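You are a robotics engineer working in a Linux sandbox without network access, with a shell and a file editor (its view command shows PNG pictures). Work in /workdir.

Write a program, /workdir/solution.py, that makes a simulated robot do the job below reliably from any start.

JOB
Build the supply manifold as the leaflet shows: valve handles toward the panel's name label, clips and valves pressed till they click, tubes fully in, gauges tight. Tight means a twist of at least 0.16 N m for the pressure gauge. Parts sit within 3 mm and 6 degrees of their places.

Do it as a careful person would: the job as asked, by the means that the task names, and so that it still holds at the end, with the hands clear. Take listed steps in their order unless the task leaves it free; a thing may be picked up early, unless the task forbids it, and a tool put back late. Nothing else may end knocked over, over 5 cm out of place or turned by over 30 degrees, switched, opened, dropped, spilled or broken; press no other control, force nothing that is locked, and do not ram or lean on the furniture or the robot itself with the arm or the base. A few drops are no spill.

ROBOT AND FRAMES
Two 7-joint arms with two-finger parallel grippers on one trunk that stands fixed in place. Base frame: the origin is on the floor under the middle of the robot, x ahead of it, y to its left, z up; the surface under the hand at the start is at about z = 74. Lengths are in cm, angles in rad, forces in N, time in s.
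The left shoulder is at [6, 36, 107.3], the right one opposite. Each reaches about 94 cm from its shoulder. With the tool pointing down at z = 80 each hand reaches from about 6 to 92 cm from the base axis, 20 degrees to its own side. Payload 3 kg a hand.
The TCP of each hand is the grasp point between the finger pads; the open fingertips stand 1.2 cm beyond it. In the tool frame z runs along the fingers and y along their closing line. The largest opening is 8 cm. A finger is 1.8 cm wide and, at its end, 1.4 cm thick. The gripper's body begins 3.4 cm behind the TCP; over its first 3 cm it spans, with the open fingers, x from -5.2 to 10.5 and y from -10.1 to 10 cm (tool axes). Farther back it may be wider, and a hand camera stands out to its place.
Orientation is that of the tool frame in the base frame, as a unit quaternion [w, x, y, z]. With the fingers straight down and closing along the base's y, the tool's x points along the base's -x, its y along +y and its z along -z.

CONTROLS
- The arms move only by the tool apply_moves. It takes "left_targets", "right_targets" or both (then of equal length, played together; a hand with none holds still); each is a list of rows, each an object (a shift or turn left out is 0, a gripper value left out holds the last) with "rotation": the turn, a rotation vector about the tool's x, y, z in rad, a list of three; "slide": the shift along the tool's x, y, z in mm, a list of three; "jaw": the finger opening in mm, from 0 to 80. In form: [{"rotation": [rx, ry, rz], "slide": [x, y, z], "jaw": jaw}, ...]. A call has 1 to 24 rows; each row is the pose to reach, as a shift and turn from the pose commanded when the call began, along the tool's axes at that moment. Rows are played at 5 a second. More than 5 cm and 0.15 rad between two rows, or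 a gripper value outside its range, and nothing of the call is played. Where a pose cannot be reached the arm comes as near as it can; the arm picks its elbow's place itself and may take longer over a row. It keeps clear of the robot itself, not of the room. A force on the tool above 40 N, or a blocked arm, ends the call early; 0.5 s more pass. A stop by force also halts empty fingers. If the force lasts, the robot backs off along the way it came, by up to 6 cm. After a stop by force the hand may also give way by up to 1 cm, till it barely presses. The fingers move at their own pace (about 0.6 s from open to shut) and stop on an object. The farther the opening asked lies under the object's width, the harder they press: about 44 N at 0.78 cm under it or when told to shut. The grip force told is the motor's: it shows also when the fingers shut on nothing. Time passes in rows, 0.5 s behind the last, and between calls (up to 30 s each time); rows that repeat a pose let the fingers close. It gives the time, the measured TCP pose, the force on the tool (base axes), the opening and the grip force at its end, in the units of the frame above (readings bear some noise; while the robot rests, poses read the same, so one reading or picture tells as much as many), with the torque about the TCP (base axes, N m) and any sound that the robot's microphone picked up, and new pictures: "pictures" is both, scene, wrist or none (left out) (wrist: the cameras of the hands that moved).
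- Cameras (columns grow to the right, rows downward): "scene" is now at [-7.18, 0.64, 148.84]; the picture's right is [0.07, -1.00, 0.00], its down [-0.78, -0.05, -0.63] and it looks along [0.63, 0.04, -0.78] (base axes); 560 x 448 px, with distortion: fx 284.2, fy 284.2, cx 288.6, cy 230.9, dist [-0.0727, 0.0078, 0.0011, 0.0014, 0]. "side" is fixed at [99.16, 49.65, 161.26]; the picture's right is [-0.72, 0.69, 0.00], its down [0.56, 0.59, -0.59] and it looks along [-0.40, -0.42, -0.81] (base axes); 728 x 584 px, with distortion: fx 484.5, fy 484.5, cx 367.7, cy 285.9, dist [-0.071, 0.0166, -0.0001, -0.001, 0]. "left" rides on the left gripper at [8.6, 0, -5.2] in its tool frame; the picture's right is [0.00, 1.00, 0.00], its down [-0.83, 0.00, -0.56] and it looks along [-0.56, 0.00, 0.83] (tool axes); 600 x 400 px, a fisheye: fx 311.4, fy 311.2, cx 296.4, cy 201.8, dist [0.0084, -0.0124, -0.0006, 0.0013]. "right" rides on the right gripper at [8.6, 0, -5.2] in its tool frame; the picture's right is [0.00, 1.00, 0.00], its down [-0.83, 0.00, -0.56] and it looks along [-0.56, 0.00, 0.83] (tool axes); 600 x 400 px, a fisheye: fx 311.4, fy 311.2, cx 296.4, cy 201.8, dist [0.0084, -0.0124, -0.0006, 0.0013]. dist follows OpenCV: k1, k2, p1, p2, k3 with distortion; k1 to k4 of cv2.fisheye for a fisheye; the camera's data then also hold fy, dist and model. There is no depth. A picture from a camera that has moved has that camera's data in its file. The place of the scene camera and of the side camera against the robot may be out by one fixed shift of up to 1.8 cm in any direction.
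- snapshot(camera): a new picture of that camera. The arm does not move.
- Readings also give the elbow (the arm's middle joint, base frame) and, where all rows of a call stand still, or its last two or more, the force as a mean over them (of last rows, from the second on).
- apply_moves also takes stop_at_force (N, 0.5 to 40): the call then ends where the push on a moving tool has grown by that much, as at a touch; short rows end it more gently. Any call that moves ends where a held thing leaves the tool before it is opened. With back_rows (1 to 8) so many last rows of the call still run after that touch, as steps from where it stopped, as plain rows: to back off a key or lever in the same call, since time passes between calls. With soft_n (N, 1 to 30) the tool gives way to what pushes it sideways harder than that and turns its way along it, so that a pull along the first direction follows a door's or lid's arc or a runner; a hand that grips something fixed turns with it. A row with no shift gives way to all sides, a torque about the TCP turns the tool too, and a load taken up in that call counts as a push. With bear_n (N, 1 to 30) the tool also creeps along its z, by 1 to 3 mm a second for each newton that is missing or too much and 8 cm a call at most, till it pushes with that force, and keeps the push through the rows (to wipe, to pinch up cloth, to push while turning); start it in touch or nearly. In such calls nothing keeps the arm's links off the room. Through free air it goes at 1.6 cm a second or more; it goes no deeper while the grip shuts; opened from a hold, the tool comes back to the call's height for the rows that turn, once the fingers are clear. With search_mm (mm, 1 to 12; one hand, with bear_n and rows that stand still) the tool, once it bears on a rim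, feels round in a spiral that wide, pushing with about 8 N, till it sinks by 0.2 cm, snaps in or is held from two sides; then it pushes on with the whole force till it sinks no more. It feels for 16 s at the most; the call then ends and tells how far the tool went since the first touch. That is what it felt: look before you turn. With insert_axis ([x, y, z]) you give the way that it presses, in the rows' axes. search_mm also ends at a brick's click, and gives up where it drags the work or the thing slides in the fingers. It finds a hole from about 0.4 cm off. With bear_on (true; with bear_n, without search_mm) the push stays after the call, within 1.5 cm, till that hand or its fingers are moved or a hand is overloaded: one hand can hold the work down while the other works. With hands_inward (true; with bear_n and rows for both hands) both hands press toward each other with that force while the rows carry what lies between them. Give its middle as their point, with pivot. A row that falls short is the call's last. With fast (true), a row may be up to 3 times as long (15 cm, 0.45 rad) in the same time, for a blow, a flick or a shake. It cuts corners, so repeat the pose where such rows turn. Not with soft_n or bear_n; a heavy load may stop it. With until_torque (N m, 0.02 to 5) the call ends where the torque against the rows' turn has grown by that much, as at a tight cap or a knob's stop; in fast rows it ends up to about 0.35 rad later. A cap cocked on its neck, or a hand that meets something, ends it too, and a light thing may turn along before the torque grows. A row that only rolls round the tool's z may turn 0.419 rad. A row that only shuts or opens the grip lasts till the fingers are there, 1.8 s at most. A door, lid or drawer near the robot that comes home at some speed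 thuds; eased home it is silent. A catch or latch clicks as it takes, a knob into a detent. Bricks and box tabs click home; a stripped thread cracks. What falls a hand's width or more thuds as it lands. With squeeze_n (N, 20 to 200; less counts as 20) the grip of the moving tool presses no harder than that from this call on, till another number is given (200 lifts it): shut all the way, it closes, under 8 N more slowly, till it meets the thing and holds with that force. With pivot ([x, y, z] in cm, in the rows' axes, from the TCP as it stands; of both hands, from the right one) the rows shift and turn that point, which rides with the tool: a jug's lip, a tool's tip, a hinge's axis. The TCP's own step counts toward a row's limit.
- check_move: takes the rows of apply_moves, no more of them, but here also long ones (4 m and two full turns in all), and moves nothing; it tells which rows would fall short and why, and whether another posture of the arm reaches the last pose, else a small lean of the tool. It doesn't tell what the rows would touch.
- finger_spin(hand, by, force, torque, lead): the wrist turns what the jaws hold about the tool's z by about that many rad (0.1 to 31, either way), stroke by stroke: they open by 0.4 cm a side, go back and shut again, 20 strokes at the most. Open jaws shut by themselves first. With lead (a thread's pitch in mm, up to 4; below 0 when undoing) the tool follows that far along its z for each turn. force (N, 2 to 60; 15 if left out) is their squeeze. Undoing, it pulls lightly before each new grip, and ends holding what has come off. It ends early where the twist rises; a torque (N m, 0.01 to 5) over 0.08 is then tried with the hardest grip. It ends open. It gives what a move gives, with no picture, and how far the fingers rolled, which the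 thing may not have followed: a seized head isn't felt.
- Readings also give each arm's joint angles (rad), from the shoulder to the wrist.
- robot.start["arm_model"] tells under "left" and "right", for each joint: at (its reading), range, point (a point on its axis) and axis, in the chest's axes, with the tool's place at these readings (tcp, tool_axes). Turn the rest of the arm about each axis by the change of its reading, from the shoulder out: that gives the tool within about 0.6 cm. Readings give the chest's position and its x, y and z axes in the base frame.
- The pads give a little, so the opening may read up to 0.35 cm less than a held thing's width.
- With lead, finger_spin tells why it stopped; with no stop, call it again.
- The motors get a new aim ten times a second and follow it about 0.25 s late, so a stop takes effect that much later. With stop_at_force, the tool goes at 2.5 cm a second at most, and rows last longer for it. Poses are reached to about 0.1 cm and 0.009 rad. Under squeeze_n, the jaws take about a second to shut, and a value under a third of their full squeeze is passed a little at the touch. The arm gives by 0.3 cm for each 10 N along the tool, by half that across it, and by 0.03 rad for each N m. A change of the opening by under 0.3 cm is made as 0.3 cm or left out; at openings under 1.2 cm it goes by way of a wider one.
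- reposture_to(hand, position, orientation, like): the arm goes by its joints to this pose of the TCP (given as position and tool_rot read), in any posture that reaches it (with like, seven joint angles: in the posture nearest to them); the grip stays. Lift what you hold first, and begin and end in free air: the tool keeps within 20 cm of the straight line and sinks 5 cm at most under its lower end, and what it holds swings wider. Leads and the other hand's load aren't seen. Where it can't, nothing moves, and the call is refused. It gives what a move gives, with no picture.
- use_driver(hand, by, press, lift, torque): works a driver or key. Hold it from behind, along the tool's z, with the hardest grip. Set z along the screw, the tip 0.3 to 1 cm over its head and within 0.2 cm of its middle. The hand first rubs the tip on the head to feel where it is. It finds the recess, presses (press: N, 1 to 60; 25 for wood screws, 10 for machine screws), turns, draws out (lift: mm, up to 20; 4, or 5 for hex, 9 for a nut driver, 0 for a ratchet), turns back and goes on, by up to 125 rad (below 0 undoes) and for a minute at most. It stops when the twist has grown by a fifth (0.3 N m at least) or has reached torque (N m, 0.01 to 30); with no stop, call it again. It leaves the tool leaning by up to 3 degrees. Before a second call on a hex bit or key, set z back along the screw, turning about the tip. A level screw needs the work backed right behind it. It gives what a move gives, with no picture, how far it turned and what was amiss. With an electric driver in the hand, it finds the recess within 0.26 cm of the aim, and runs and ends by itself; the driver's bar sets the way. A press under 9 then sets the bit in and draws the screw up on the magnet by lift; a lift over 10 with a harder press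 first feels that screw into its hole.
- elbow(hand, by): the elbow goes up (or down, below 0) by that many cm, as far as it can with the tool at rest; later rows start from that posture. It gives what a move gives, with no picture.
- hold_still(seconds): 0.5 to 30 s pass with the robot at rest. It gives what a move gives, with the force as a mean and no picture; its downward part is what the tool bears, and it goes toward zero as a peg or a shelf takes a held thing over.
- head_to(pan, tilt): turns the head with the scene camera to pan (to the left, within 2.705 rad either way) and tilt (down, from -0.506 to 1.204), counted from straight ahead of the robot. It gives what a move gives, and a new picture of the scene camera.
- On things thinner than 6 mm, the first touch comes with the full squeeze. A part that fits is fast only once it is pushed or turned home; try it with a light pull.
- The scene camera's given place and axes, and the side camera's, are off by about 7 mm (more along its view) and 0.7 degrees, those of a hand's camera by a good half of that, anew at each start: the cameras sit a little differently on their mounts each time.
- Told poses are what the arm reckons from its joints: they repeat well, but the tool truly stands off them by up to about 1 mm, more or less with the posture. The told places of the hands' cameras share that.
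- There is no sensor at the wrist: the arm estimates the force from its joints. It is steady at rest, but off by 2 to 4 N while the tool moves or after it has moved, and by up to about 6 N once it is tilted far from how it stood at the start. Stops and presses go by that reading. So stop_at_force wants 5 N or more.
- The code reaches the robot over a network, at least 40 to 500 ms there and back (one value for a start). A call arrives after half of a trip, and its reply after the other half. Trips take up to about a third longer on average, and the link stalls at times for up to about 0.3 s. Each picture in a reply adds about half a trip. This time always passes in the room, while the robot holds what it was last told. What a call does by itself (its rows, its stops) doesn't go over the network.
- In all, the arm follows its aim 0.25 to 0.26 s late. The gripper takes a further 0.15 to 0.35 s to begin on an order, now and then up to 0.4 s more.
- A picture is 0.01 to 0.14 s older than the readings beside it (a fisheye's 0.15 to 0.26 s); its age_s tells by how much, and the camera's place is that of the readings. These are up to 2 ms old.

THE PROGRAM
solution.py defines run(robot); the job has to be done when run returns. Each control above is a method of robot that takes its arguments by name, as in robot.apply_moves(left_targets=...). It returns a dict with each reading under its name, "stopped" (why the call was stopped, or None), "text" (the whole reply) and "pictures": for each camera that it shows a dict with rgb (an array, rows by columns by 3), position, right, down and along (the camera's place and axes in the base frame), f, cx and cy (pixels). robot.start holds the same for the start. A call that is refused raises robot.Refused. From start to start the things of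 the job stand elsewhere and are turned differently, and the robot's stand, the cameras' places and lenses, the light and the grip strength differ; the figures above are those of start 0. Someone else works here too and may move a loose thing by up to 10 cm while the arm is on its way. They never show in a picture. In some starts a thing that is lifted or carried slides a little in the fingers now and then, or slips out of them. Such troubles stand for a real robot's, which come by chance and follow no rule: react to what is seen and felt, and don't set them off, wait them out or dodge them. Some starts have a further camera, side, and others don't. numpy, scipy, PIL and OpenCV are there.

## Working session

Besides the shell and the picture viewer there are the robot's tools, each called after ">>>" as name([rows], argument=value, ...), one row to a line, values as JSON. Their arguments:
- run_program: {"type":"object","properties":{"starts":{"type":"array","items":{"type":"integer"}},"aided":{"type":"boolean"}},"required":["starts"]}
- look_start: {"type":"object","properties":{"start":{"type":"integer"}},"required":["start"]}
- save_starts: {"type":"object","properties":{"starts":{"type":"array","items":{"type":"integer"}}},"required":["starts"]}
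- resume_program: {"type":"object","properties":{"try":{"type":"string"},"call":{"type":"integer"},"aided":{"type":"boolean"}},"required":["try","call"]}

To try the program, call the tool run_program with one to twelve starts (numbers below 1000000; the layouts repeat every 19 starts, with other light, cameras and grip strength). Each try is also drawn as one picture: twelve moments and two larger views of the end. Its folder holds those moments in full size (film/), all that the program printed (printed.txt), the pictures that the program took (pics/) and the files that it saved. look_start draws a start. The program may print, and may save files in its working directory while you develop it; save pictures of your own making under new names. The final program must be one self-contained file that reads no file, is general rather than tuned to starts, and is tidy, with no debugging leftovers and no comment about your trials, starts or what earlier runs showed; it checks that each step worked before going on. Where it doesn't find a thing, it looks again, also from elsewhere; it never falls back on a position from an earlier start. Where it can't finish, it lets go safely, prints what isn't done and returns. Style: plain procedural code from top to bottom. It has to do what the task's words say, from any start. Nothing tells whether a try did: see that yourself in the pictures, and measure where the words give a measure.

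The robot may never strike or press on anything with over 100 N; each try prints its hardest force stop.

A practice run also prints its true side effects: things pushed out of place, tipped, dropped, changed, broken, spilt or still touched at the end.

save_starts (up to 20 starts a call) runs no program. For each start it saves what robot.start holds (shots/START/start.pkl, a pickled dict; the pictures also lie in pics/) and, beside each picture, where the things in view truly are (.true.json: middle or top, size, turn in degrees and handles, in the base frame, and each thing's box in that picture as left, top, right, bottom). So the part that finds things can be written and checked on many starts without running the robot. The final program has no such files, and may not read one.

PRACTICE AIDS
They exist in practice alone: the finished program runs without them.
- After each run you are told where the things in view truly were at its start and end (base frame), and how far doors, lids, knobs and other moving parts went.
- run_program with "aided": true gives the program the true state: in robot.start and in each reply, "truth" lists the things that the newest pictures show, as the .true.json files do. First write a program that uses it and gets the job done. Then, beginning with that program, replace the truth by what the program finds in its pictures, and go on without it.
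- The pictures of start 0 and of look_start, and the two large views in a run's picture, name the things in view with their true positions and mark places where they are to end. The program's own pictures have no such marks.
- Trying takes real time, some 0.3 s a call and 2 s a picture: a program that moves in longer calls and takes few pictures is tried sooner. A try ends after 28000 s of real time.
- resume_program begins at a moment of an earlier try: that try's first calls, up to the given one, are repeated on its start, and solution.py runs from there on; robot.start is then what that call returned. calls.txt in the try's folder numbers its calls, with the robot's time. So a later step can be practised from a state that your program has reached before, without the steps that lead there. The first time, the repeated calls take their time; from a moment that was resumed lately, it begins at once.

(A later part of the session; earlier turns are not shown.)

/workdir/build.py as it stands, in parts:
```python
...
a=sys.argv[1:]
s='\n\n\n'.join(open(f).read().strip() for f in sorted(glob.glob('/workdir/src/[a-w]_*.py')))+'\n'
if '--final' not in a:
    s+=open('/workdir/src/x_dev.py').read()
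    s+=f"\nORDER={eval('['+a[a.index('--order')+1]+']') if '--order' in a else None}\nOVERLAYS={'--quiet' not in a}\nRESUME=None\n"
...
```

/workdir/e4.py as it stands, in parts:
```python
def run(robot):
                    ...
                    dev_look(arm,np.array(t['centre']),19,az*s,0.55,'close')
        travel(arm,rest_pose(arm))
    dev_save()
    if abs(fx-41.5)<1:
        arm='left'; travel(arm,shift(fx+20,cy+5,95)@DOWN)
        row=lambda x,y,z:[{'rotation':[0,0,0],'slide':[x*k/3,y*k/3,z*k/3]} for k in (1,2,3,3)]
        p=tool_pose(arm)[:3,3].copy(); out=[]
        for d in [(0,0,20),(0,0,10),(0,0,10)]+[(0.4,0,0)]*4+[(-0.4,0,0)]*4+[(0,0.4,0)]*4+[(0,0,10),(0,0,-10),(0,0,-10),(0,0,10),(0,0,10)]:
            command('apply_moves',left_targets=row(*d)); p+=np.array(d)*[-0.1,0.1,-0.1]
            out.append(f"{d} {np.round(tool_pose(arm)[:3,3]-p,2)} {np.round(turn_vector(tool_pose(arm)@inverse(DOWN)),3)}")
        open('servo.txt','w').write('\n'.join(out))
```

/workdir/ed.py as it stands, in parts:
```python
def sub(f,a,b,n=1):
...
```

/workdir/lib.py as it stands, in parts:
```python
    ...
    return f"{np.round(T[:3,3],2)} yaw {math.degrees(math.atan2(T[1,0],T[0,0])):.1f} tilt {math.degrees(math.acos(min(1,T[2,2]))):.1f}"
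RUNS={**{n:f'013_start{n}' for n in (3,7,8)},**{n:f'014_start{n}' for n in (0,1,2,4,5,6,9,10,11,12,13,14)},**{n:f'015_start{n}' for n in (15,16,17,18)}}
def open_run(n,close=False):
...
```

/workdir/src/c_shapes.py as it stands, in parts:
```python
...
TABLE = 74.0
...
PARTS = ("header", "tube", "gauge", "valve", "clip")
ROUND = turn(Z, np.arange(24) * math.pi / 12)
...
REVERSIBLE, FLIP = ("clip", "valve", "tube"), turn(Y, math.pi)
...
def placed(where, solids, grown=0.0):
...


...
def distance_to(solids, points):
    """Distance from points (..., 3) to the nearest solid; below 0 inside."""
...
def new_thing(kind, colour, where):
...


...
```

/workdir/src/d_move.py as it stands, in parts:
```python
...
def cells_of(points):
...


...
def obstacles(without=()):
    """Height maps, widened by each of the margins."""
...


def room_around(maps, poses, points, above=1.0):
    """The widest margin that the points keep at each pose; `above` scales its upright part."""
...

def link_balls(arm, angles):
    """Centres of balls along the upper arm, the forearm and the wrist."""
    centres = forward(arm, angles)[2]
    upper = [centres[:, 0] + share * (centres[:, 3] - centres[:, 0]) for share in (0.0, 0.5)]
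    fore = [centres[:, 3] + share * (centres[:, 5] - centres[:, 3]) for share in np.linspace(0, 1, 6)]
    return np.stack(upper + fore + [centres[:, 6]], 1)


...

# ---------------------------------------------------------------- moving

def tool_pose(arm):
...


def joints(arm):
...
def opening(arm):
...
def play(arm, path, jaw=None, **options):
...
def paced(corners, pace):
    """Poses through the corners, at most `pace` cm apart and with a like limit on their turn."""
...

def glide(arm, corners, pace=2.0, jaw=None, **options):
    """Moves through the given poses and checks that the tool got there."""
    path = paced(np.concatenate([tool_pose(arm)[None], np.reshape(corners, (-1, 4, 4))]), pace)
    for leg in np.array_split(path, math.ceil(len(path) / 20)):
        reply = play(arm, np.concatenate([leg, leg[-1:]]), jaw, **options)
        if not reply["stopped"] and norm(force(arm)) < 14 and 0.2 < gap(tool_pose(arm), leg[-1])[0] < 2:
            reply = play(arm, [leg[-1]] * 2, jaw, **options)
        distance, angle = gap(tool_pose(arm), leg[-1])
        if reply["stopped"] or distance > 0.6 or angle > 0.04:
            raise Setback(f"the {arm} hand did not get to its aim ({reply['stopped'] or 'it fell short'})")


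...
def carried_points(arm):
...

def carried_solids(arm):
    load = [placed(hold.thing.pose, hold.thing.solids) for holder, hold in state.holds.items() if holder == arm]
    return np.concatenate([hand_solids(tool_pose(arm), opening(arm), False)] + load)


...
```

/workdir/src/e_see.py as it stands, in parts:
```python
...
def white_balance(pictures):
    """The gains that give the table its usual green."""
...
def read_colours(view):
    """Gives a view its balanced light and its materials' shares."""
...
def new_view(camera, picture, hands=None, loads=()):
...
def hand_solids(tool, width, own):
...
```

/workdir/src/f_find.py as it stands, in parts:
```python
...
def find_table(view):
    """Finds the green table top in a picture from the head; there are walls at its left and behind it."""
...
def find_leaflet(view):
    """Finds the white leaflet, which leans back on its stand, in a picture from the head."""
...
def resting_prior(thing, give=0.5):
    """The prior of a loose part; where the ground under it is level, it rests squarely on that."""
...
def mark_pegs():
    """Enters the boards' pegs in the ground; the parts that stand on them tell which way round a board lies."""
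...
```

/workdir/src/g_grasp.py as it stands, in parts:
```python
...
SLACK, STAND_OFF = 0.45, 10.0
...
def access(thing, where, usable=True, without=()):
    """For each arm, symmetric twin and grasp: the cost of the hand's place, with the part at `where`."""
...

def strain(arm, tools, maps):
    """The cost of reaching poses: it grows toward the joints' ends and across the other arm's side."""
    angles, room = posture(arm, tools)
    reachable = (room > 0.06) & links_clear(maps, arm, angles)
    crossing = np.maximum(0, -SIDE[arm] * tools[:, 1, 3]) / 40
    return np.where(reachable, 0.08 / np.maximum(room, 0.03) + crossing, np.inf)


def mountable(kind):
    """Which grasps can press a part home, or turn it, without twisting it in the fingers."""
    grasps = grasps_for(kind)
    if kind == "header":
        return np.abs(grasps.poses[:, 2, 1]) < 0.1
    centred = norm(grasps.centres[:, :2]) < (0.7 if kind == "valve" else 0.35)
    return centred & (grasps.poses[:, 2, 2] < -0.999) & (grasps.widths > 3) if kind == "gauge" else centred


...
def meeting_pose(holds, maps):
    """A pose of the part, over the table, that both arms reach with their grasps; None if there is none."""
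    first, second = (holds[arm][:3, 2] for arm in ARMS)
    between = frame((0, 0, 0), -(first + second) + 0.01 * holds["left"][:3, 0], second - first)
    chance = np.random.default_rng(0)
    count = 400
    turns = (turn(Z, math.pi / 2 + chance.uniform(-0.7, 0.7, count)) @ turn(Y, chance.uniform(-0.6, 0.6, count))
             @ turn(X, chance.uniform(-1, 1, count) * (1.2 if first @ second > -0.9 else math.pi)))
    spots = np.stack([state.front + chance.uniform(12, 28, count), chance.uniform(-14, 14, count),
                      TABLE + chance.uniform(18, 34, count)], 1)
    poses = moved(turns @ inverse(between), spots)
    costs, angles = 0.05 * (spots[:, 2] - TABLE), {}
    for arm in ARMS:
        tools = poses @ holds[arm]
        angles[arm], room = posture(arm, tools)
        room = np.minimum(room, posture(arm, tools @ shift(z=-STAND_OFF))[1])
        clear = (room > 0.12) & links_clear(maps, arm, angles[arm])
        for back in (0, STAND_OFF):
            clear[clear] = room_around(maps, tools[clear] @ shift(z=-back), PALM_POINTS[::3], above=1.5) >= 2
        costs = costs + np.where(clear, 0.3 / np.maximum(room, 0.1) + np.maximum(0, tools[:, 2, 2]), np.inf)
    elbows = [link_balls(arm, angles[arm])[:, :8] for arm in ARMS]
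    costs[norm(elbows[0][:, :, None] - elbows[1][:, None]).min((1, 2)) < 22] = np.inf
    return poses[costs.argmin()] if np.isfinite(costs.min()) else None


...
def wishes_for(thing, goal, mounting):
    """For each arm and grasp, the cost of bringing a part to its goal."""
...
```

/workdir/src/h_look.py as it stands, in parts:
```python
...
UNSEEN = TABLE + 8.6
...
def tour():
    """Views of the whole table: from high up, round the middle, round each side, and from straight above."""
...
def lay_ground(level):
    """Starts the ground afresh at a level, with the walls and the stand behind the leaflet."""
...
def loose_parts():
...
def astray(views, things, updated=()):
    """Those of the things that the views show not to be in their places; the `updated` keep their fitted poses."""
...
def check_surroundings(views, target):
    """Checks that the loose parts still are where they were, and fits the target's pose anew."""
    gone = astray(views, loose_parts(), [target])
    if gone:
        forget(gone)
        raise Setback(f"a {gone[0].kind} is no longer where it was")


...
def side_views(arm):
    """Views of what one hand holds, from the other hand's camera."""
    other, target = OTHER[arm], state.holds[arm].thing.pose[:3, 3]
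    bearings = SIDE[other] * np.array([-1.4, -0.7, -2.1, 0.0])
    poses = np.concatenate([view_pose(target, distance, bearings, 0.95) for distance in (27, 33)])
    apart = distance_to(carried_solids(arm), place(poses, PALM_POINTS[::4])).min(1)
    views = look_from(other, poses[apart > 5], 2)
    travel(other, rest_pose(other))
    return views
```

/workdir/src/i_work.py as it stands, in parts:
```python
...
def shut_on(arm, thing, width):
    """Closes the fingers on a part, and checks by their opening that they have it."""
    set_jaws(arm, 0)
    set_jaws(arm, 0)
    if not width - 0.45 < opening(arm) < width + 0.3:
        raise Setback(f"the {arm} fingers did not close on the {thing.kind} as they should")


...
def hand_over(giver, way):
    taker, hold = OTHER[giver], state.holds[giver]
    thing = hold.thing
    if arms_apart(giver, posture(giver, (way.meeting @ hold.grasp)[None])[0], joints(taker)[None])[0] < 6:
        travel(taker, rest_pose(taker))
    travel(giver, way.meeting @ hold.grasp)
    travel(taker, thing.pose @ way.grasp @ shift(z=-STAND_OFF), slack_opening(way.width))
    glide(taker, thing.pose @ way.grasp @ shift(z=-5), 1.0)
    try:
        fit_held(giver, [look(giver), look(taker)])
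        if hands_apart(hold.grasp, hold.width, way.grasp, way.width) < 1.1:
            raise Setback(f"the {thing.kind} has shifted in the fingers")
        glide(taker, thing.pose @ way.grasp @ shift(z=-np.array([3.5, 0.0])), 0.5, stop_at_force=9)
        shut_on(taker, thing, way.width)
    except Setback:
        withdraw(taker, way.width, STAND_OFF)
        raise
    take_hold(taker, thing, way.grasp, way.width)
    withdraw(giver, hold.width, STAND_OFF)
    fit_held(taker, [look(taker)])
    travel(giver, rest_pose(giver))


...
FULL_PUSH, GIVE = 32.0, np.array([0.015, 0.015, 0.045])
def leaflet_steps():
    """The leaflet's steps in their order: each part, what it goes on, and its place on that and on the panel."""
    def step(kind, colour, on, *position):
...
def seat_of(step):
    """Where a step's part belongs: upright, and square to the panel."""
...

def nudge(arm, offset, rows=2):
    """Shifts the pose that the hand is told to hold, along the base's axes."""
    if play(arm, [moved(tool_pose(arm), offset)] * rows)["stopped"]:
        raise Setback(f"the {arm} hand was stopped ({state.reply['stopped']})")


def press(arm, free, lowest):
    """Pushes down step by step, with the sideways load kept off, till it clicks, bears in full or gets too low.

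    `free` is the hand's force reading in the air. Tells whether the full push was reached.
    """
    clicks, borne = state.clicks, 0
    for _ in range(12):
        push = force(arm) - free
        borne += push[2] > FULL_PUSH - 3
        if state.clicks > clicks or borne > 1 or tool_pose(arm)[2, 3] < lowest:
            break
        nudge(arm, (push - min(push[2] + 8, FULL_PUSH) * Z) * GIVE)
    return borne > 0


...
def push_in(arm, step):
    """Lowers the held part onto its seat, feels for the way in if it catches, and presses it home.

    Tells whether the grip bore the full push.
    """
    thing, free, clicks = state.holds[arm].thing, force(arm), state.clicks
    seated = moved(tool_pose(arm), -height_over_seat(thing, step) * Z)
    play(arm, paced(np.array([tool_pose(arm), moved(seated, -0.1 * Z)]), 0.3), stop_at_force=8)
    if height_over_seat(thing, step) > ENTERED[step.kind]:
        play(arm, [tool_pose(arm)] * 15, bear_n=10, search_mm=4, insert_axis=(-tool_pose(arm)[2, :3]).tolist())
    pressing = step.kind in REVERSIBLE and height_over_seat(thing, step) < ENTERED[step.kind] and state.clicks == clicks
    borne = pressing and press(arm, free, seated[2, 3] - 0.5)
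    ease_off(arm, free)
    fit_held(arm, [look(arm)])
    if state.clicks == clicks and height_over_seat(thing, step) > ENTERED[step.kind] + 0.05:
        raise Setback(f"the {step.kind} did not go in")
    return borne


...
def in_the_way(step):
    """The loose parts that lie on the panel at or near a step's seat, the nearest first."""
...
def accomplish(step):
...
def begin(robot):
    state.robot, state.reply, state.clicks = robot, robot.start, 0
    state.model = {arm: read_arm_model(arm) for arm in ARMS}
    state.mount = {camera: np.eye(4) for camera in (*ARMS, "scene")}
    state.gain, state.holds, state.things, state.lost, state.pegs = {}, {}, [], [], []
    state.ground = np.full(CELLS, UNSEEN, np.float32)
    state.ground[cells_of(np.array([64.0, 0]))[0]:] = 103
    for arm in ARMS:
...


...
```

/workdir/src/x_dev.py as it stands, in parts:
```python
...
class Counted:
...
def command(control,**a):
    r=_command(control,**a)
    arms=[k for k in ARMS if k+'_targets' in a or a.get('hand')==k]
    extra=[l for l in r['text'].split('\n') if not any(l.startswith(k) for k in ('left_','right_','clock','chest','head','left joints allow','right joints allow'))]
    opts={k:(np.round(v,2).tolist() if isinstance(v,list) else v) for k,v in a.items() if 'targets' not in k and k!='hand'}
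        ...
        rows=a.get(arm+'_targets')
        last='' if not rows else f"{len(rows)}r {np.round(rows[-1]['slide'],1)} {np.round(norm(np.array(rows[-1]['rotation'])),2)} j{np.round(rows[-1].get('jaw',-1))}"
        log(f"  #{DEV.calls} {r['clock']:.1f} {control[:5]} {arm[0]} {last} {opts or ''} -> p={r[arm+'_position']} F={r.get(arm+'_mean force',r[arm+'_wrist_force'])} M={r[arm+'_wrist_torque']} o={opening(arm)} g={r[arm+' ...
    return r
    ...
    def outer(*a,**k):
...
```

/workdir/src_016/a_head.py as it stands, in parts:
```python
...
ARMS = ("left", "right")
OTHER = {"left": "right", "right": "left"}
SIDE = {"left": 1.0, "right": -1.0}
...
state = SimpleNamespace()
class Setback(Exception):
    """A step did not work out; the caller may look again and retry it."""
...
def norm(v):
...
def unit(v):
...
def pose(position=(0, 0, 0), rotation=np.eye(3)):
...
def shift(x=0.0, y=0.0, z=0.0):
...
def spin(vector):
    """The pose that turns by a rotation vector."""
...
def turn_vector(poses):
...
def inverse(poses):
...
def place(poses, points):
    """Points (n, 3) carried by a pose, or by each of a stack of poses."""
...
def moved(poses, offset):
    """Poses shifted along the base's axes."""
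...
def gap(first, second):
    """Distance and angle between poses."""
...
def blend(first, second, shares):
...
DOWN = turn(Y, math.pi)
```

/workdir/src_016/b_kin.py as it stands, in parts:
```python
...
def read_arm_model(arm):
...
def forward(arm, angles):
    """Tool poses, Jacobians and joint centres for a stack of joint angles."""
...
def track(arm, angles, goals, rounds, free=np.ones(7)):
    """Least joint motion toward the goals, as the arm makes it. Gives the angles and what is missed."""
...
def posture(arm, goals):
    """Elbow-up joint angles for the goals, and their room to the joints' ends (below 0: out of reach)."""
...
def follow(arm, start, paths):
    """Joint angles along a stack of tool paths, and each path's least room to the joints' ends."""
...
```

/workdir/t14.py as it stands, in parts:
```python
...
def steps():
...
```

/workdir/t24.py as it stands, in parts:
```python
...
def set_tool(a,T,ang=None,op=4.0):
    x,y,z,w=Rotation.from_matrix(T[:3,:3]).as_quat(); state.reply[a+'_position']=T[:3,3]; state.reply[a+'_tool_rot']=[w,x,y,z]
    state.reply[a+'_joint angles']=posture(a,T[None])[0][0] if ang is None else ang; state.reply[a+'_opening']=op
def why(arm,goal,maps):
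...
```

View /workdir/v/a.png

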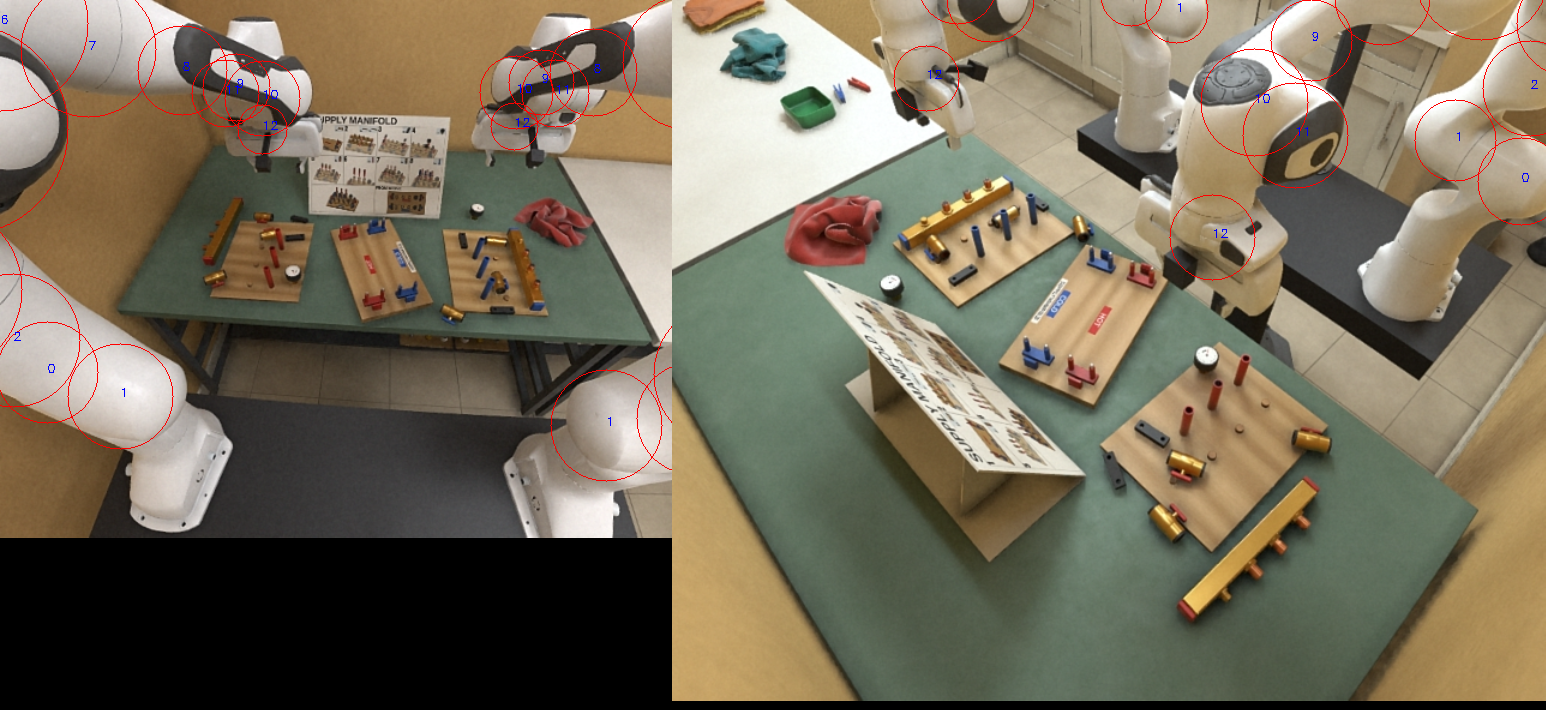

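```bash
cd /workdir; cp -r src src_018; cat ed.py; cat t14.py allplan.sh; cat > e.py <<'EOF'
from ed import *
between('d_move.py','def link_balls(','# ---------------------------------------------------------------- moving','''# Balls that cover an arm: the joint that each hangs on, its radius, and its offsets along the joints' axes.
LINKS = [(0, 6.5, {1: -6}), (0, 6.5, {1: 6}), (0, 6.5, {2: 12}), (0, 6.5, {2: 22}), (3, 6.5, {3: -6}), (3, 6.5, {3: 6}),
         (5, 6.5, {4: -32}), (5, 6.5, {4: -24}), (5, 5, {4: -17, 5: 6}), (5, 4.5, {4: -9, 5: 8}), (5, 6, {5: 7}),
         (5, 5.5, {}), (6, 5, {6: -15}), (6, 5, {6: -7})]
LINK_JOINTS, LINK_RADII = (np.array([link[column] for link in LINKS]) for column in (0, 1))
LINK_OFFSETS = np.array([[offsets.get(joint, 0) for joint in range(7)] for _, _, offsets in LINKS])
HAND_BALLS = np.array([(0, -6, -7), (0, 6, -7), (6, 0, -6), (0, 0, -2), (0, 4, -14), (0, 0, -21)])
UNDERSIDE = unit([(*around[:2, 0], -slope) for slope in (0.2, 1.2) for around in ROUND[::3]] + [-Z])


def link_balls(arm, angles):
    """Centres of the balls along an arm; the arms are each other's mirror image."""
    _, jacobian, centres = forward(arm, angles)
    return centres[:, LINK_JOINTS] - SIDE[arm] * LINK_OFFSETS @ np.swapaxes(jacobian[:, 3:], 1, 2)


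def links_clear(maps, arm, angles):
    points = (link_balls(arm, angles)[:, :, None] + (LINK_RADII[:, None, None] + 2) * UNDERSIDE)[:, 3:]
    return (points[..., 2] > maps[-1][cells_of(points)] + 1.0).all((1, 2))


def arms_apart(arm, angles, other_angles):
    """The distance between the arms, and between each arm and the other's hand."""
    own, other = (np.concatenate([link_balls(which, at), place(forward(which, at)[0], HAND_BALLS)], 1)
                  for which, at in ((arm, angles), (OTHER[arm], other_angles)))
    radii = np.append(LINK_RADII, [5.5] * len(HAND_BALLS))
    gaps = norm(own[:, :, None] - other[:, None]) - radii[:, None] - radii
    gaps[:, len(LINKS):, len(LINKS):] = np.inf
    return gaps.min((1, 2))


''')
sub('d_move.py','''def glide(arm, corners,''','''def failure(arm, where, message):
    """The setback of a hand at a pose; such poses are shunned from now on."""
    state.failed.append((arm, where))
    return Setback(message)


def ill_luck(arm, tools):
    """The cost of the failures that a hand has met with near each pose."""
    return sum(2.5 * (norm(tools[:, :2, 3] - where[:2, 3]) < 5) * (gap(where, tools)[1] < 0.5)
               for which, where in state.failed if which == arm)


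def glide(arm, corners,''')
sub('d_move.py','''            raise Setback(f"the {arm} hand did not get to its aim ({reply['stopped'] or 'it fell short'})")''',
'''            raise failure(arm, path[-1], f"the {arm} hand did not get to its aim ({reply['stopped'] or 'it fell short'})")''')
s=open('src/d_move.py').read()
s=s[:s.index('def carried_solids(')]+'''def carried_solids(arm, tool):
    load = [placed(tool @ inverse(hold.grasp), hold.thing.solids) for which, hold in state.holds.items() if which == arm]
    return np.concatenate([hand_solids(tool, opening(arm), False)] + load)


def routes(arm, goal, goal_angles, winding):
    """Ways to the goal, the shortest first: up, across with the wrist's natural turn, and down."""
    start, angles = tool_pose(arm), joints(arm)
    shares = np.linspace(0, 1, 25)[:, None]
    turning = forward(arm, angles + shares * (goal_angles - angles))[0]
    turning[0], turning[-1] = start, goal
    inward = unit((state.model[arm].points[0] - (start[:3, 3] + goal[:3, 3]) / 2) * [1, 1, 0])
    shapes = [(height, height, *bulge * inward) for height in (0, 84, 88, 93, 98, 104, 111) for bulge in (0, 8, -10)]
    if winding:
        shapes = np.random.default_rng(len(state.failed)).uniform((78, 78, -20, -20, 0), (112, 112, 20, 20, 15), (80, 5))
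    found, legs = [], np.linspace(0, 1, 6)
    for first, last, *bulge in shapes:
        ends = [np.append(end[:2, 3], max(end[2, 3], height)) for end, height in ((start, first), (goal, last))]
        across = pose(ends[0] + shares * (ends[1] - ends[0]) + np.sin(math.pi * shares) * bulge, turning[:, :3, :3])
        found.append(np.concatenate([blend(start, across[0], legs), across[1:-1], blend(across[-1], goal, legs)]))
    found = np.array(found)
    return found[np.argsort(gap(found[:, :-1], found[:, 1:])[0].sum(1), kind="stable")]


def clear_of_other(arm, path, trail, other_angles):
    """Whether an arm that follows a path keeps away from the other one, or at least comes no nearer."""
    apart = arms_apart(arm, trail, other_angles[None])
    other_hand = carried_solids(OTHER[arm], forward(OTHER[arm], other_angles[None])[0][0])
    hands = distance_to(other_hand, place(path, carried_points(arm)[::3])).min(1)
    return apart.min() > min(4.0, apart[0] - 0.3) and hands.min() > min(3.0, hands[0] - 0.3)


def plan_travel(arm, goal, maps, other_angles=None, winding=False):
    angles, room = posture(arm, goal[None])
    if room[0] < 0.03:
        return None
    paths, points = routes(arm, goal, angles[0], winding), carried_points(arm)
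    trails, rooms = follow(arm, joints(arm), paths)
    for path, trail in zip(paths[rooms > 0.02], trails[rooms > 0.02]):
        fine = paced(path, 1.2)
        lifting = np.min([norm(fine[:, :2, 3] - end[:2, 3]) + gap(fine, end)[1] * 10 for end in path[[0, -1]]], 0)
        if ((room_around(maps, fine, points) >= np.minimum(lifting - 0.2, 2.0)).all()
                and (np.diff(1 * links_clear(maps, arm, trail), append=1, prepend=0) >= 0).all()
                and links_clear(maps, arm, trail[-1:])[0]
                and clear_of_other(arm, path, trail, joints(OTHER[arm]) if other_angles is None else other_angles)):
            return path
    return None


def straighten_elbow(arm, maps):
    """Gives an arm whose elbow has drifted aside its upright posture again, where there is room for that."""
    here = tool_pose(arm)
    angles, room = posture(arm, here[None])
    if room[0] > 0.03 and np.abs(angles[0] - joints(arm)).max() > 0.3:
        trail = np.linspace(joints(arm), angles[0], 20)
        path = forward(arm, trail)[0]
        if (room_around(maps, path, carried_points(arm)).min() >= 2 and gap(here, path)[0].max() < 12
                and links_clear(maps, arm, trail[5:]).all() and clear_of_other(arm, path, trail, joints(OTHER[arm]))):
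            x, y, z, w = Rotation.from_matrix(here[:3, :3]).as_quat().tolist()
            command("reposture_to", hand=arm, position=here[:3, 3].tolist(), orientation=[w, x, y, z],
                    like=angles[0].tolist())


def rest_pose(arm, height=110):
    return shift(36, SIDE[arm] * 38, height) @ DOWN


def find_way(arm, goal, maps):
    """A clear path to the goal, or None; the other hand makes way for it if it holds nothing."""
    other = OTHER[arm]
    for winding in (False, True):
        path = plan_travel(arm, goal, maps, winding=winding)
        for aside in () if other in state.holds else (rest_pose(other), rest_pose(other, 134)):
            if path is None and plan_travel(arm, goal, maps, posture(other, aside[None])[0][0], winding) is not None:
                retreat = plan_travel(other, aside, maps, winding=winding)
                if retreat is not None:
                    glide(other, retreat, 4.0)
                    straighten_elbow(other, maps)
                    path = plan_travel(arm, goal, maps, winding=winding)
        if path is not None:
            return path
    return None


def travel(arm, goal, jaw=None):
    """Takes the hand through free air to the goal, by way of the open middle if need be."""
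    maps = obstacles()
    straighten_elbow(arm, maps)
    path = find_way(arm, goal, maps)
    for between in (shift(52, SIDE[arm] * 22, 102) @ DOWN, moved(tool_pose(arm), 10 * Z)):
        detour = find_way(arm, between, maps) if path is None else None
        if detour is not None:
            glide(arm, detour, 3.0)
            straighten_elbow(arm, maps)
            path = find_way(arm, goal, maps)
    if path is None:
        raise failure(arm, goal, f"no clear way for the {arm} hand")
    glide(arm, path, 3.0 if arm in state.holds else 4.0, jaw)
    straighten_elbow(arm, maps)
'''
s=s.replace('''                and (np.diff(1 * links_clear(maps, arm, trail), append=1, prepend=0) >= 0).all()
                and links_clear(maps, arm, trail[-1:])[0]
''','''                and links_clear(maps, arm, trail[3:]).all()
''')
open('src/d_move.py','w').write(s)
sub('h_look.py','distance_to(carried_solids(arm), place','distance_to(carried_solids(arm, tool_pose(arm)), place')
between('g_grasp.py','def strain(','def mountable(','''def strain(arm, tools, maps):
    """The cost of reaching poses and rising from them: it grows toward the joints' ends and across the other arm's side."""
    angles, room = posture(arm, tools)
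    reachable = (room > 0.06) & links_clear(maps, arm, angles)
    cramped = follow(arm, angles, moved(tools[:, None], np.outer([5, 10], Z)))[1] < 0.05
    crossing = np.maximum(0, -SIDE[arm] * tools[:, 1, 3]) / 40
    return np.where(reachable, 0.08 / np.maximum(room, 0.03) + 2.5 * cramped + crossing + ill_luck(arm, tools), np.inf)


''')
sub('g_grasp.py','''np.maximum(0, tools[:, 2, 2]), np.inf)
    elbows = [link_balls(arm, angles[arm])[:, :8] for arm in ARMS]
    costs[norm(elbows[0][:, :, None] - elbows[1][:, None]).min((1, 2)) < 22] = np.inf
''','''np.maximum(0, tools[:, 2, 2]), np.inf)
        costs = costs + ill_luck(arm, tools) + ill_luck(arm, tools @ shift(z=-STAND_OFF))
    costs[arms_apart("left", angles["left"], angles["right"]) < 6] = np.inf
''')
sub('i_work.py','''    if arms_apart(giver, posture(giver, (way.meeting @ hold.grasp)[None])[0], joints(taker)[None])[0] < 6:
        travel(taker, rest_pose(taker))
''','')
sub('i_work.py','''        raise Setback(f"the {arm} fingers did not close''','''        raise failure(arm, tool_pose(arm), f"the {arm} fingers did not close''')
sub('i_work.py','state.gain, state.holds, state.things, state.lost, state.pegs = {}, {}, [], [], []','state.gain, state.holds, state.things, state.lost, state.pegs, state.failed = {}, {}, [], [], [], []')
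between('i_work.py','def nudge(','def press(','''def nudge(arm, offset):
    """Shifts the pose that the hand is told to hold, along the base's axes; tells whether that was stopped."""
    return bool(play(arm, [moved(tool_pose(arm), offset)] * 2)["stopped"])


''')
sub('i_work.py','''        nudge(arm, (push - min(push[2] + 8, FULL_PUSH) * Z) * GIVE)
''','''        borne += 2 * nudge(arm, (push - min(push[2] + 8, FULL_PUSH) * Z) * GIVE)
''')
sub('i_work.py','''        raise Setback(f"the {step.kind} did not go in")''','''        raise failure(arm, tool_pose(arm), f"the {step.kind} did not go in")''')
sub('h_look.py','''    gone = astray(views, loose_parts(), [target])
''','''    gone = astray(views, [thing for thing in loose_parts() if gap(thing.pose, target.pose)[0] < 28], [target])
''')
sub('x_dev.py',"""g={r[arm+'_gripper_force']} | {' / '.join(extra)}")""","""g={r[arm+'_gripper_force']} q={np.round(joints(arm),2).tolist()} ap={arms_apart(arm,joints(arm)[None],joints(OTHER[arm])[None])[0]:.0f} | {' / '.join(extra)}")""")
sub('x_dev.py',"'left joints allow','right joints allow'","'left joints allow','right joints allow','stops so far','hardest press'")
EOF
python3 e.py; grep -n "link_balls\|arms_apart\|carried_solids" src/*.py
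```

```text
def sub(f,a,b,n=1):
    f='/workdir/src/'+f; s=open(f).read(); assert s.count(a)==n,(f,a,s.count(a)); open(f,'w').write(s.replace(a,b))
def between(f,a,b,new):
    f='/workdir/src/'+f; s=open(f).read(); i=s.index(a); j=s.index(b,i) if b else len(s); open(f,'w').write(s[:i]+new+s[j:])
from det import *
import os
RNG=np.random.default_rng(int(os.environ.get("SEED",0)))
def world(n):
    if not hasattr(state,'model'):
        st=pickle.load(open('shots/3/start.pkl','rb')); state.reply=st; state.model={a:read_arm_model(a) for a in ARMS}
    reset(); f=sorted(glob.glob(f'/workdir/runs/{RUNS[n]}/pics/*_scene.png'))[-1]
    v=new_view('scene',load_pic(f),None); state.gain['scene']=white_balance([v.rgb]); read_colours(v); find_table(v)
    nud,th,state.mount=pickle.load(open(f'det/{n}.pkl','rb')); state.things=[new_thing(*t[:3]) for t in th]; state.holds={}
    state.ground=np.full(CELLS,TABLE,np.float32); state.ground[:,CORNER[1]+CELL*np.arange(CELLS[1])>state.left-1]=200
    state.pegs=[]; mark_pegs()
    for t in state.things:
        if t.kind in PARTS: t.pose=resting_prior(t)[1]
        if t.kind in REVERSIBLE and (t.pose[2,2]<-0.5 or abs(t.pose[2,2])<0.5 and RNG.random()<0.5): t.pose=t.pose@FLIP
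def steps():
    out=[('header',c,shift(0,ROW[c],4.2)) for c in ROW]
    out+=[('clip',None,shift(e*SADDLE,ROW[c],6.3)) for c in ROW for e in (-1,1)]
    out+=[('gauge',None,shift(NIPPLE,ROW[c],8.1)) for c in ROW]
    for c in ROW: out+=[('valve',c,shift(u,ROW[c],9.2)) for u in STUBS[::-1]]+[('tube',c,shift(u,ROW[c],14.0)) for u in STUBS]
    return out
if __name__=='__main__':
    for k in PARTS:
        t=time.time(); g=grasps_for(k); print(k,len(g.poses),mountable(k).sum(),round(time.time()-t,1),end='; ')
    print()
    for n in map(int,sys.argv[1:]):
        world(n); panel=[t for t in state.things if t.kind=='panel'][0]; t0=time.time(); out=[]
        for kind,col,seat in steps():
          for k in range(5):
            c=[t for t in state.things if t.kind==kind and t.colour==col and not t.mounted]
            p=plan_step(c,panel.pose@seat)
            if np.isfinite(p.cost):
                t=p.thing; lean=math.degrees(math.acos(np.clip(-(t.pose@p.grasp)[2,2],-1,1)))
                if p.cost>3: out.append(f"{t.kind[0]}{p.arm[0].upper()}{p.cost:.0f}/{lean:.0f}"+(f"h{p.way.room:.1f}" if p.way else '')+('' if p.mounting else f">({p.goal[0,3]:.0f},{p.goal[1,3]:.0f})"))
                t.pose=p.goal; t.mounted=p.mounting
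                if p.mounting: break
            else:
                t=c[0]; a=access(t,t.pose); out.append(f"{kind}:FAIL(pick {[round(x.min(),1) for x in a.values()]} {np.round(t.pose[:3,3])})")
                t.pose=panel.pose@seat; t.mounted=True; break
        print(n,f'{time.time()-t0:.0f}s',' '.join(out),flush=True)
export OMP_NUM_THREADS=1 OPENBLAS_NUM_THREADS=1; (python3 t14.py 0 1 2 3 4 5 6 7 8 9 > a.txt 2>&1 & python3 t14.py 10 11 12 13 14 15 16 17 18 >b.txt 2>&1; wait); cat a.txt; tail -n+2 b.txt
src/d_move.py:56:def link_balls(arm, angles):
src/d_move.py:63:    points = (link_balls(arm, angles)[:, :, None] + (LINK_RADII[:, None, None] + 2) * UNDERSIDE)[:, 3:]
src/d_move.py:67:def arms_apart(arm, angles, other_angles):
src/d_move.py:69:    own, other = (np.concatenate([link_balls(which, at), place(forward(which, at)[0], HAND_BALLS)], 1)
src/d_move.py:165:def carried_solids(arm, tool):
src/d_move.py:191:    apart = arms_apart(arm, trail, other_angles[None])
src/d_move.py:192:    other_hand = carried_solids(OTHER[arm], forward(OTHER[arm], other_angles[None])[0][0])
src/g_grasp.py:148:    costs[arms_apart("left", angles["left"], angles["right"]) < 6] = np.inf
src/h_look.py:310:    apart = distance_to(carried_solids(arm, tool_pose(arm)), place(poses, PALM_POINTS[::4])).min(1)
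src/x_dev.py:37:        log(f"  #{DEV.calls} {r['clock']:.1f} {control[:5]} {arm[0]} {last} {opts or ''} -> p={r[arm+'_position']} F={r.get(arm+'_mean force',r[arm+'_wrist_force'])} M={r[arm+'_wrist_torque']} o={opening(arm)} g={r[arm+'_gripper_force']} q={np.round(joints(arm),2).tolist()} ap={arms_apart(arm,joints(arm)[None],joints(OTHER[arm])[None])[0]:.0f} | {' / '.join(extra)}")
```

```bash
cd /workdir; export OMP_NUM_THREADS=1 OPENBLAS_NUM_THREADS=1; cat det.py | head -40; cat > mock.py <<'EOF'
"""kinematic mock of the robot: runs the whole job with perception stubbed. python3 mock.py layouts..."""
import sys,os,time,glob,pickle,builtins
for _f in sorted(glob.glob('/workdir/src/[a-w]_*.py')): exec(compile(open(_f).read(),_f,'exec'))
import json
from PIL import Image
RUNS={**{n:f'013_start{n}' for n in (3,7,8)},**{n:f'014_start{n}' for n in (0,1,2,4,5,6,9,10,11,12,13,14)},**{n:f'015_start{n}' for n in (15,16,17,18)}}
RNG=np.random.default_rng(int(os.environ.get("SEED",0))); V=os.environ.get('V')
np.set_printoptions(linewidth=220,suppress=True,legacy='1.25')
class Mock:
    Refused=RuntimeError
    def __init__(s,start):
        s.start=start; s.q={a:np.array(start[a+'_joint angles']) for a in ARMS}; s.o={a:8.0 for a in ARMS}; s.t=0; s.calls=0; s.rep=0; s.wall=99; s.apart=99; s.room=9
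    def reply(s,stopped=None):
        s.calls+=1; r=dict(stopped=stopped,text='',clock=s.t)
        for a in ARMS:
            T=forward(a,s.q[a][None])[0][0]; x,y,z,w=Rotation.from_matrix(T[:3,:3]).as_quat()
            r.update({a+'_position':T[:3,3],a+'_tool_rot':[w,x,y,z],a+'_joint angles':s.q[a],a+'_opening':s.o[a],a+'_wrist_force':np.zeros(3)})
        return r
    def apply_moves(s,**k):
        a='left' if 'left_targets' in k else 'right'; rows=k[a+'_targets']; assert 1<=len(rows)<=24,len(rows)
        T=tool_pose(a); P=np.array([T@moved(spin(r['rotation']),np.array(r['slide'])/10) for r in rows])
        d,g=gap(np.concatenate([T[None],P[:-1]]),P); assert d.max()<5 and g.max()<0.15,(d.max(),g.max())
        tr,room=follow(a,s.q[a],P[None]); s.q[a]=track(a,tr[:,-1],P[-1:],2)[0][0]; s.t+=0.2*len(rows)+0.7
        s.wall=min(s.wall,(state.left-link_balls(a,tr[0])[...,1]-LINK_RADII).min()); s.apart=min(s.apart,arms_apart(a,tr[0],s.q[OTHER[a]][None]).min()); s.room=min(s.room,room[0])
        if room[0]<0: print('   OUT OF RANGE',a,np.round(s.q[a],2),np.round(P[-1][:3,3]))
        if 'jaw' in rows[-1] and not (a in state.holds and rows[-1]['jaw']==0): s.o[a]=rows[-1]['jaw']/10
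        return s.reply()
    def reposture_to(s,hand,position,orientation,like): s.q[hand]=np.array(like); s.rep+=1; s.t+=1.5; return s.reply()
    def finger_spin(s,**k): s.o[k['hand']]=6.4; return s.reply('twist')
def look(arm): return None
def check_surroundings(*a): pass
def fit_held(*a): pass
def fit_seat(*a): pass
def astray(*a): return []
def handle_offset(*a): return 0
def shut_on(arm,thing,width): state.robot.o[arm]=width; state.reply=state.robot.reply()
def press(*a): state.clicks+=1; return True
def sits_on_seat(*a): return True
def search(*a):
    print('   search'); state.things+=state.lost; state.lost=[]
_plan=next_pick
def next_pick(step):
    p=_plan(step); t=p.thing; lean=math.degrees(math.acos(np.clip(-(t.pose@p.grasp)[2,2],-1,1)))
    if p.cost>5: OUT.append(f"{t.kind[0]}{p.arm[0].upper()}{p.cost:.0f}/{lean:.0f}"+(f"h{p.way.room:.1f}" if p.way else '')+('' if p.mounting else f">({p.goal[0,3]:.0f},{p.goal[1,3]:.0f})"))
    return p
def print(*a):
    OUT.append('['+' '.join(map(str,a)).replace('A view is left out: no clear way for the','noview').strip()+']')
def world(n):
    st=pickle.load(open(f'shots/{n}/start.pkl','rb')); robot=Mock(st); state.left=99
    state.reply=st; state.model={a:read_arm_model(a) for a in ARMS}; robot.start=dict(st,**robot.reply())
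    begin(robot)
    f=sorted(glob.glob(f'/workdir/runs/{RUNS[n]}/pics/*_scene.png'))[-1]; d=json.load(open(f[:-4]+'.json')); d['rgb']=np.array(Image.open(f).convert('RGB'))
    v=new_view('scene',d,None); state.gain['scene']=white_balance([v.rgb]); read_colours(v); find_table(v); state.things=find_leaflet(v); lay_ground(UNSEEN)
    if not os.environ.get('NOTOUR'): OUT.append(f'views {len(tour())}')
    nud,th,state.mount=pickle.load(open(f'det/{n}.pkl','rb')); state.things=[new_thing(*t[:3]) for t in th if t[0]!='leaflet']+state.things
    lay_ground(TABLE); mark_pegs(); state.panel=[t for t in state.things if t.kind=='panel'][0]
    for t in state.things:
        if t.kind in PARTS: t.pose=resting_prior(t)[1]
        if t.kind in REVERSIBLE and (t.pose[2,2]<-0.5 or abs(t.pose[2,2])<0.5 and RNG.random()<0.5): t.pose=t.pose@FLIP
    state.steps=leaflet_steps()
if __name__=='__main__':
    for n in map(int,sys.argv[1:]):
        OUT=[]; t0=time.time(); world(n); r=state.robot
        for i,step in enumerate(state.steps):
            if not accomplish(step): OUT.append(f'FAILED {i}'); break
        for a in ARMS: travel(a,rest_pose(a))
        builtins.print(n,f'{time.time()-t0:.0f}s t{r.t:.0f} rep{r.rep} wall{r.wall:.1f} ap{r.apart:.1f} room{r.room:.2f}',' '.join(OUT),flush=True)
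EOF
(timeout 560 python3 mock.py 2 7 > a.txt 2>&1 & timeout 560 python3 mock.py 18 10 >b.txt 2>&1; wait); cat a.txt b.txt
```

```text
from lib import *
def detect(n):
    views=open_run(n); t=time.time()
    state.things=find_leaflet(state.scene)
    vol=evidence(views)
    find(vol,views,'panel',{None:1}); panel=state.things[-1]
    refine(views,[panel],(),(10,8,6,4,3),[flat_prior(panel)],True)
    leaf=state.things[0]; leaf.score=1; leaf.support,leaf.border=support(refine(best_views(views,leaf,10),[leaf],[panel],(16,12,8,5,3)))
    vol=evidence(views)
    for kind,w in (('board',{None:2}),('header',dict(red=1,blue=1)),('tube',dict(red=3,blue=3)),('gauge',{None:2}),('valve',dict(red=3,blue=3)),('clip',{None:4})):
        find(vol,views,kind,w)
    refine(views,state.things[1:],state.things[:1],(3,2),[flat_prior(t) for t in state.things if t.kind in('board','panel')],True)
    pickle.dump(([v.nudge for v in views],[(x.kind,x.colour,x.pose,x.score,x.support) for x in state.things],state.mount),open(f'det/{n}.pkl','wb'))
    return time.time()-t
def loaded(n):
    views=open_run(n); nud,th,state.mount=pickle.load(open(f'det/{n}.pkl','rb'))
    for v,k in zip(views,nud): v.nudge=k
    state.things=[]
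    for k,c,p,sc,su in th:
        t=new_thing(k,c,p); t.score,t.support=sc,su; state.things.append(t)
    return views
def report(n):
    nud,th,mount=pickle.load(open(f'det/{n}.pkl','rb')); out=[]; worst=0
    for t in truth_of(n):
        kind=[k for k in SHAPES if k in t['name']][0]; col=t['name'].split()[0]; col=col if col in ROW else None
        off={'panel':(0,0,3.35),'header':(0,0,1.15),'valve':(0,-0.65,0)}.get(kind,(0,0,0))
        c=[x for x in th if x[0]==kind and x[1]==col]
        if not c: out.append('MISSING '+t['name']); continue
        d=[place(x[2],[off])[0]-t['centre'] for x in c]; k=np.argmin(norm(np.array(d))); tilt=math.degrees(math.acos(np.clip(c[k][2][2,2],-1,1)))
        dt=min(abs(tilt-t['tilt']),abs(180-tilt-t['tilt']) if kind in('valve','clip','tube') else 999)
        if norm(d[k])>0.3 or dt>4: out.append(f"{t['name']} {np.round(d[k],1)} tilt {tilt:.0f}/{t['tilt']}")
        else: worst=max(worst,norm(d[k]))
    low=' '.join(f'{x[0]}:{x[4]:.2f}' for x in th if x[4]<0.6)
    leaf=th[0][2]
    print(n,len(th),f'w{worst:.2f} leaf z{leaf[2,3]-74:.1f}',low,'|',' ; '.join(out))
if __name__=='__main__':
    for n in map(int,sys.argv[1:]): detect(n)
2 47s t748 rep25 wall5.2 ap5.1 room0.06 views 30 vL6/16h2.6 vL7/17h2.5 vR10/39h1.5 vR8/6h1.9
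7 40s t378 rep8 wall3.7 ap4.9 room0.11 views 30 tL10/0>(55,-10) tL10/0>(54,-23) cL10/0>(54,44) tR10/0>(55,-68) cL10/0>(54,44) cL10/0>(54,44) cL10/0>(54,44) cL10/0>(54,44) cL10/0>(54,44) cL10/0>(54,44) cL10/0>(54,44) cL10/0>(54,44) cL10/0>(54,44) cL10/0>(54,44) FAILED 0
18 66s t910 rep32 wall4.7 ap3.3 room0.03 views 30 cL5/0 tR6/0>(68,-25) cR7/30h2.7 vR9/45>(46,-46) vL11/3>(52,58) vL6/16h1.9 vR7/3h2.5 vR7/3h2.7 vR8/1h1.8
10 51s t964 rep27 wall12.6 ap3.8 room0.01 views 30 tL8/0>(47,41) gR5/15h1.8 vL6/15h2.1 vL6/3h2.5 vL6/3h3.6 vR6/3h2.8 vR9/31h1.5 tR10/0>(47,23) vR8/10h1.5 [Setback: no clear way for the left hand]
```

```bash
cd /workdir; export OMP_NUM_THREADS=1 OPENBLAS_NUM_THREADS=1; cat > t26.py <<'EOF'
import os; os.environ['NOTOUR']='1'
exec(open('mock.py').read().split("if __name__")[0]); OUT=[]; print=builtins.print
world(7); print(state.left,state.front)
for t in state.things: print(t.kind,t.colour,np.round(t.pose[:3,3],1),np.round(np.degrees(turn_vector(t.pose))))
step=state.steps[0]; h=[t for t in state.things if t.kind=='header' and t.colour=='red'][0]
w=wishes_for(h,seat_of(step),True); a=access(h,h.pose)
print({k:v.min() for k,v in w.items()},{k:v.min() for k,v in a.items()},{k:(a[k].min(0)+w[k]).min() for k in ARMS})
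print([ (t.kind,np.round(t.pose[:3,3],1)) for t in in_the_way(step)])
EOF
python3 t26.py
```

```text
59.0 43.0
panel None [ 72.1 -12.6  74.1] [ -0.   0. -88.]
board None [ 67.4 -44.3  74. ] [ -0.  -0. -86.]
board None [65.6 22.9 74. ] [ 0. -0. 98.]
header red [67.9 33.6 76.3] [   0.    0. -171.]
header blue [ 62.  -52.4  76.3] [  -0.   -0. -172.]
tube red [69.7 19.4 78.6] [ -0.   0. -86.]
tube red [62.7 18.4 78.6] [  0.  -0. -86.]
tube blue [ 70.6 -40.   78.6] [  0.   0. -29.]
tube red [55.8 17.5 78.6] [ -0.  -0. -29.]
tube blue [ 63.7 -40.5  78.6] [ -0.  -0. 144.]
tube blue [ 56.7 -41.   78.6] [  0.  -0. -86.]
gauge None [ 81.6 -42.1  77. ] [  0.  -0. -58.]
gauge None [89.8 15.2 76.2] [-27. 178.   0.]
valve blue [ 64.1 -46.5  77.9] [  0.   0. -86.]
valve red [58.6 11.5 76.2] [ 95.  32. -77.]
valve blue [ 73.3 -45.2  76.2] [-83. -62. -86.]
valve blue [ 53.9 -35.6  76.2] [-32. -91. -63.]
valve red [49.3 20.9 75.3] [ 69. -69.  72.]
valve red [50.6  9.4 75.3] [-74.  66.  72.]
clip None [ 70.8 -34.8  75.4] [  0.  -0. -86.]
clip None [76.3 18.9 75.5] [-0.  0. 87.]
clip None [64.6 12.7 75.4] [ -0.   0. -18.]
clip None [ 62.2 -33.6  75.4] [ 0.  0. 70.]
leaflet None [ 84. -14.  74.] [-1. 30.  3.]
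{'left': inf, 'right': inf} {'left': 0.08853500414248382, 'right': inf} {'left': inf, 'right': inf}
[]
```

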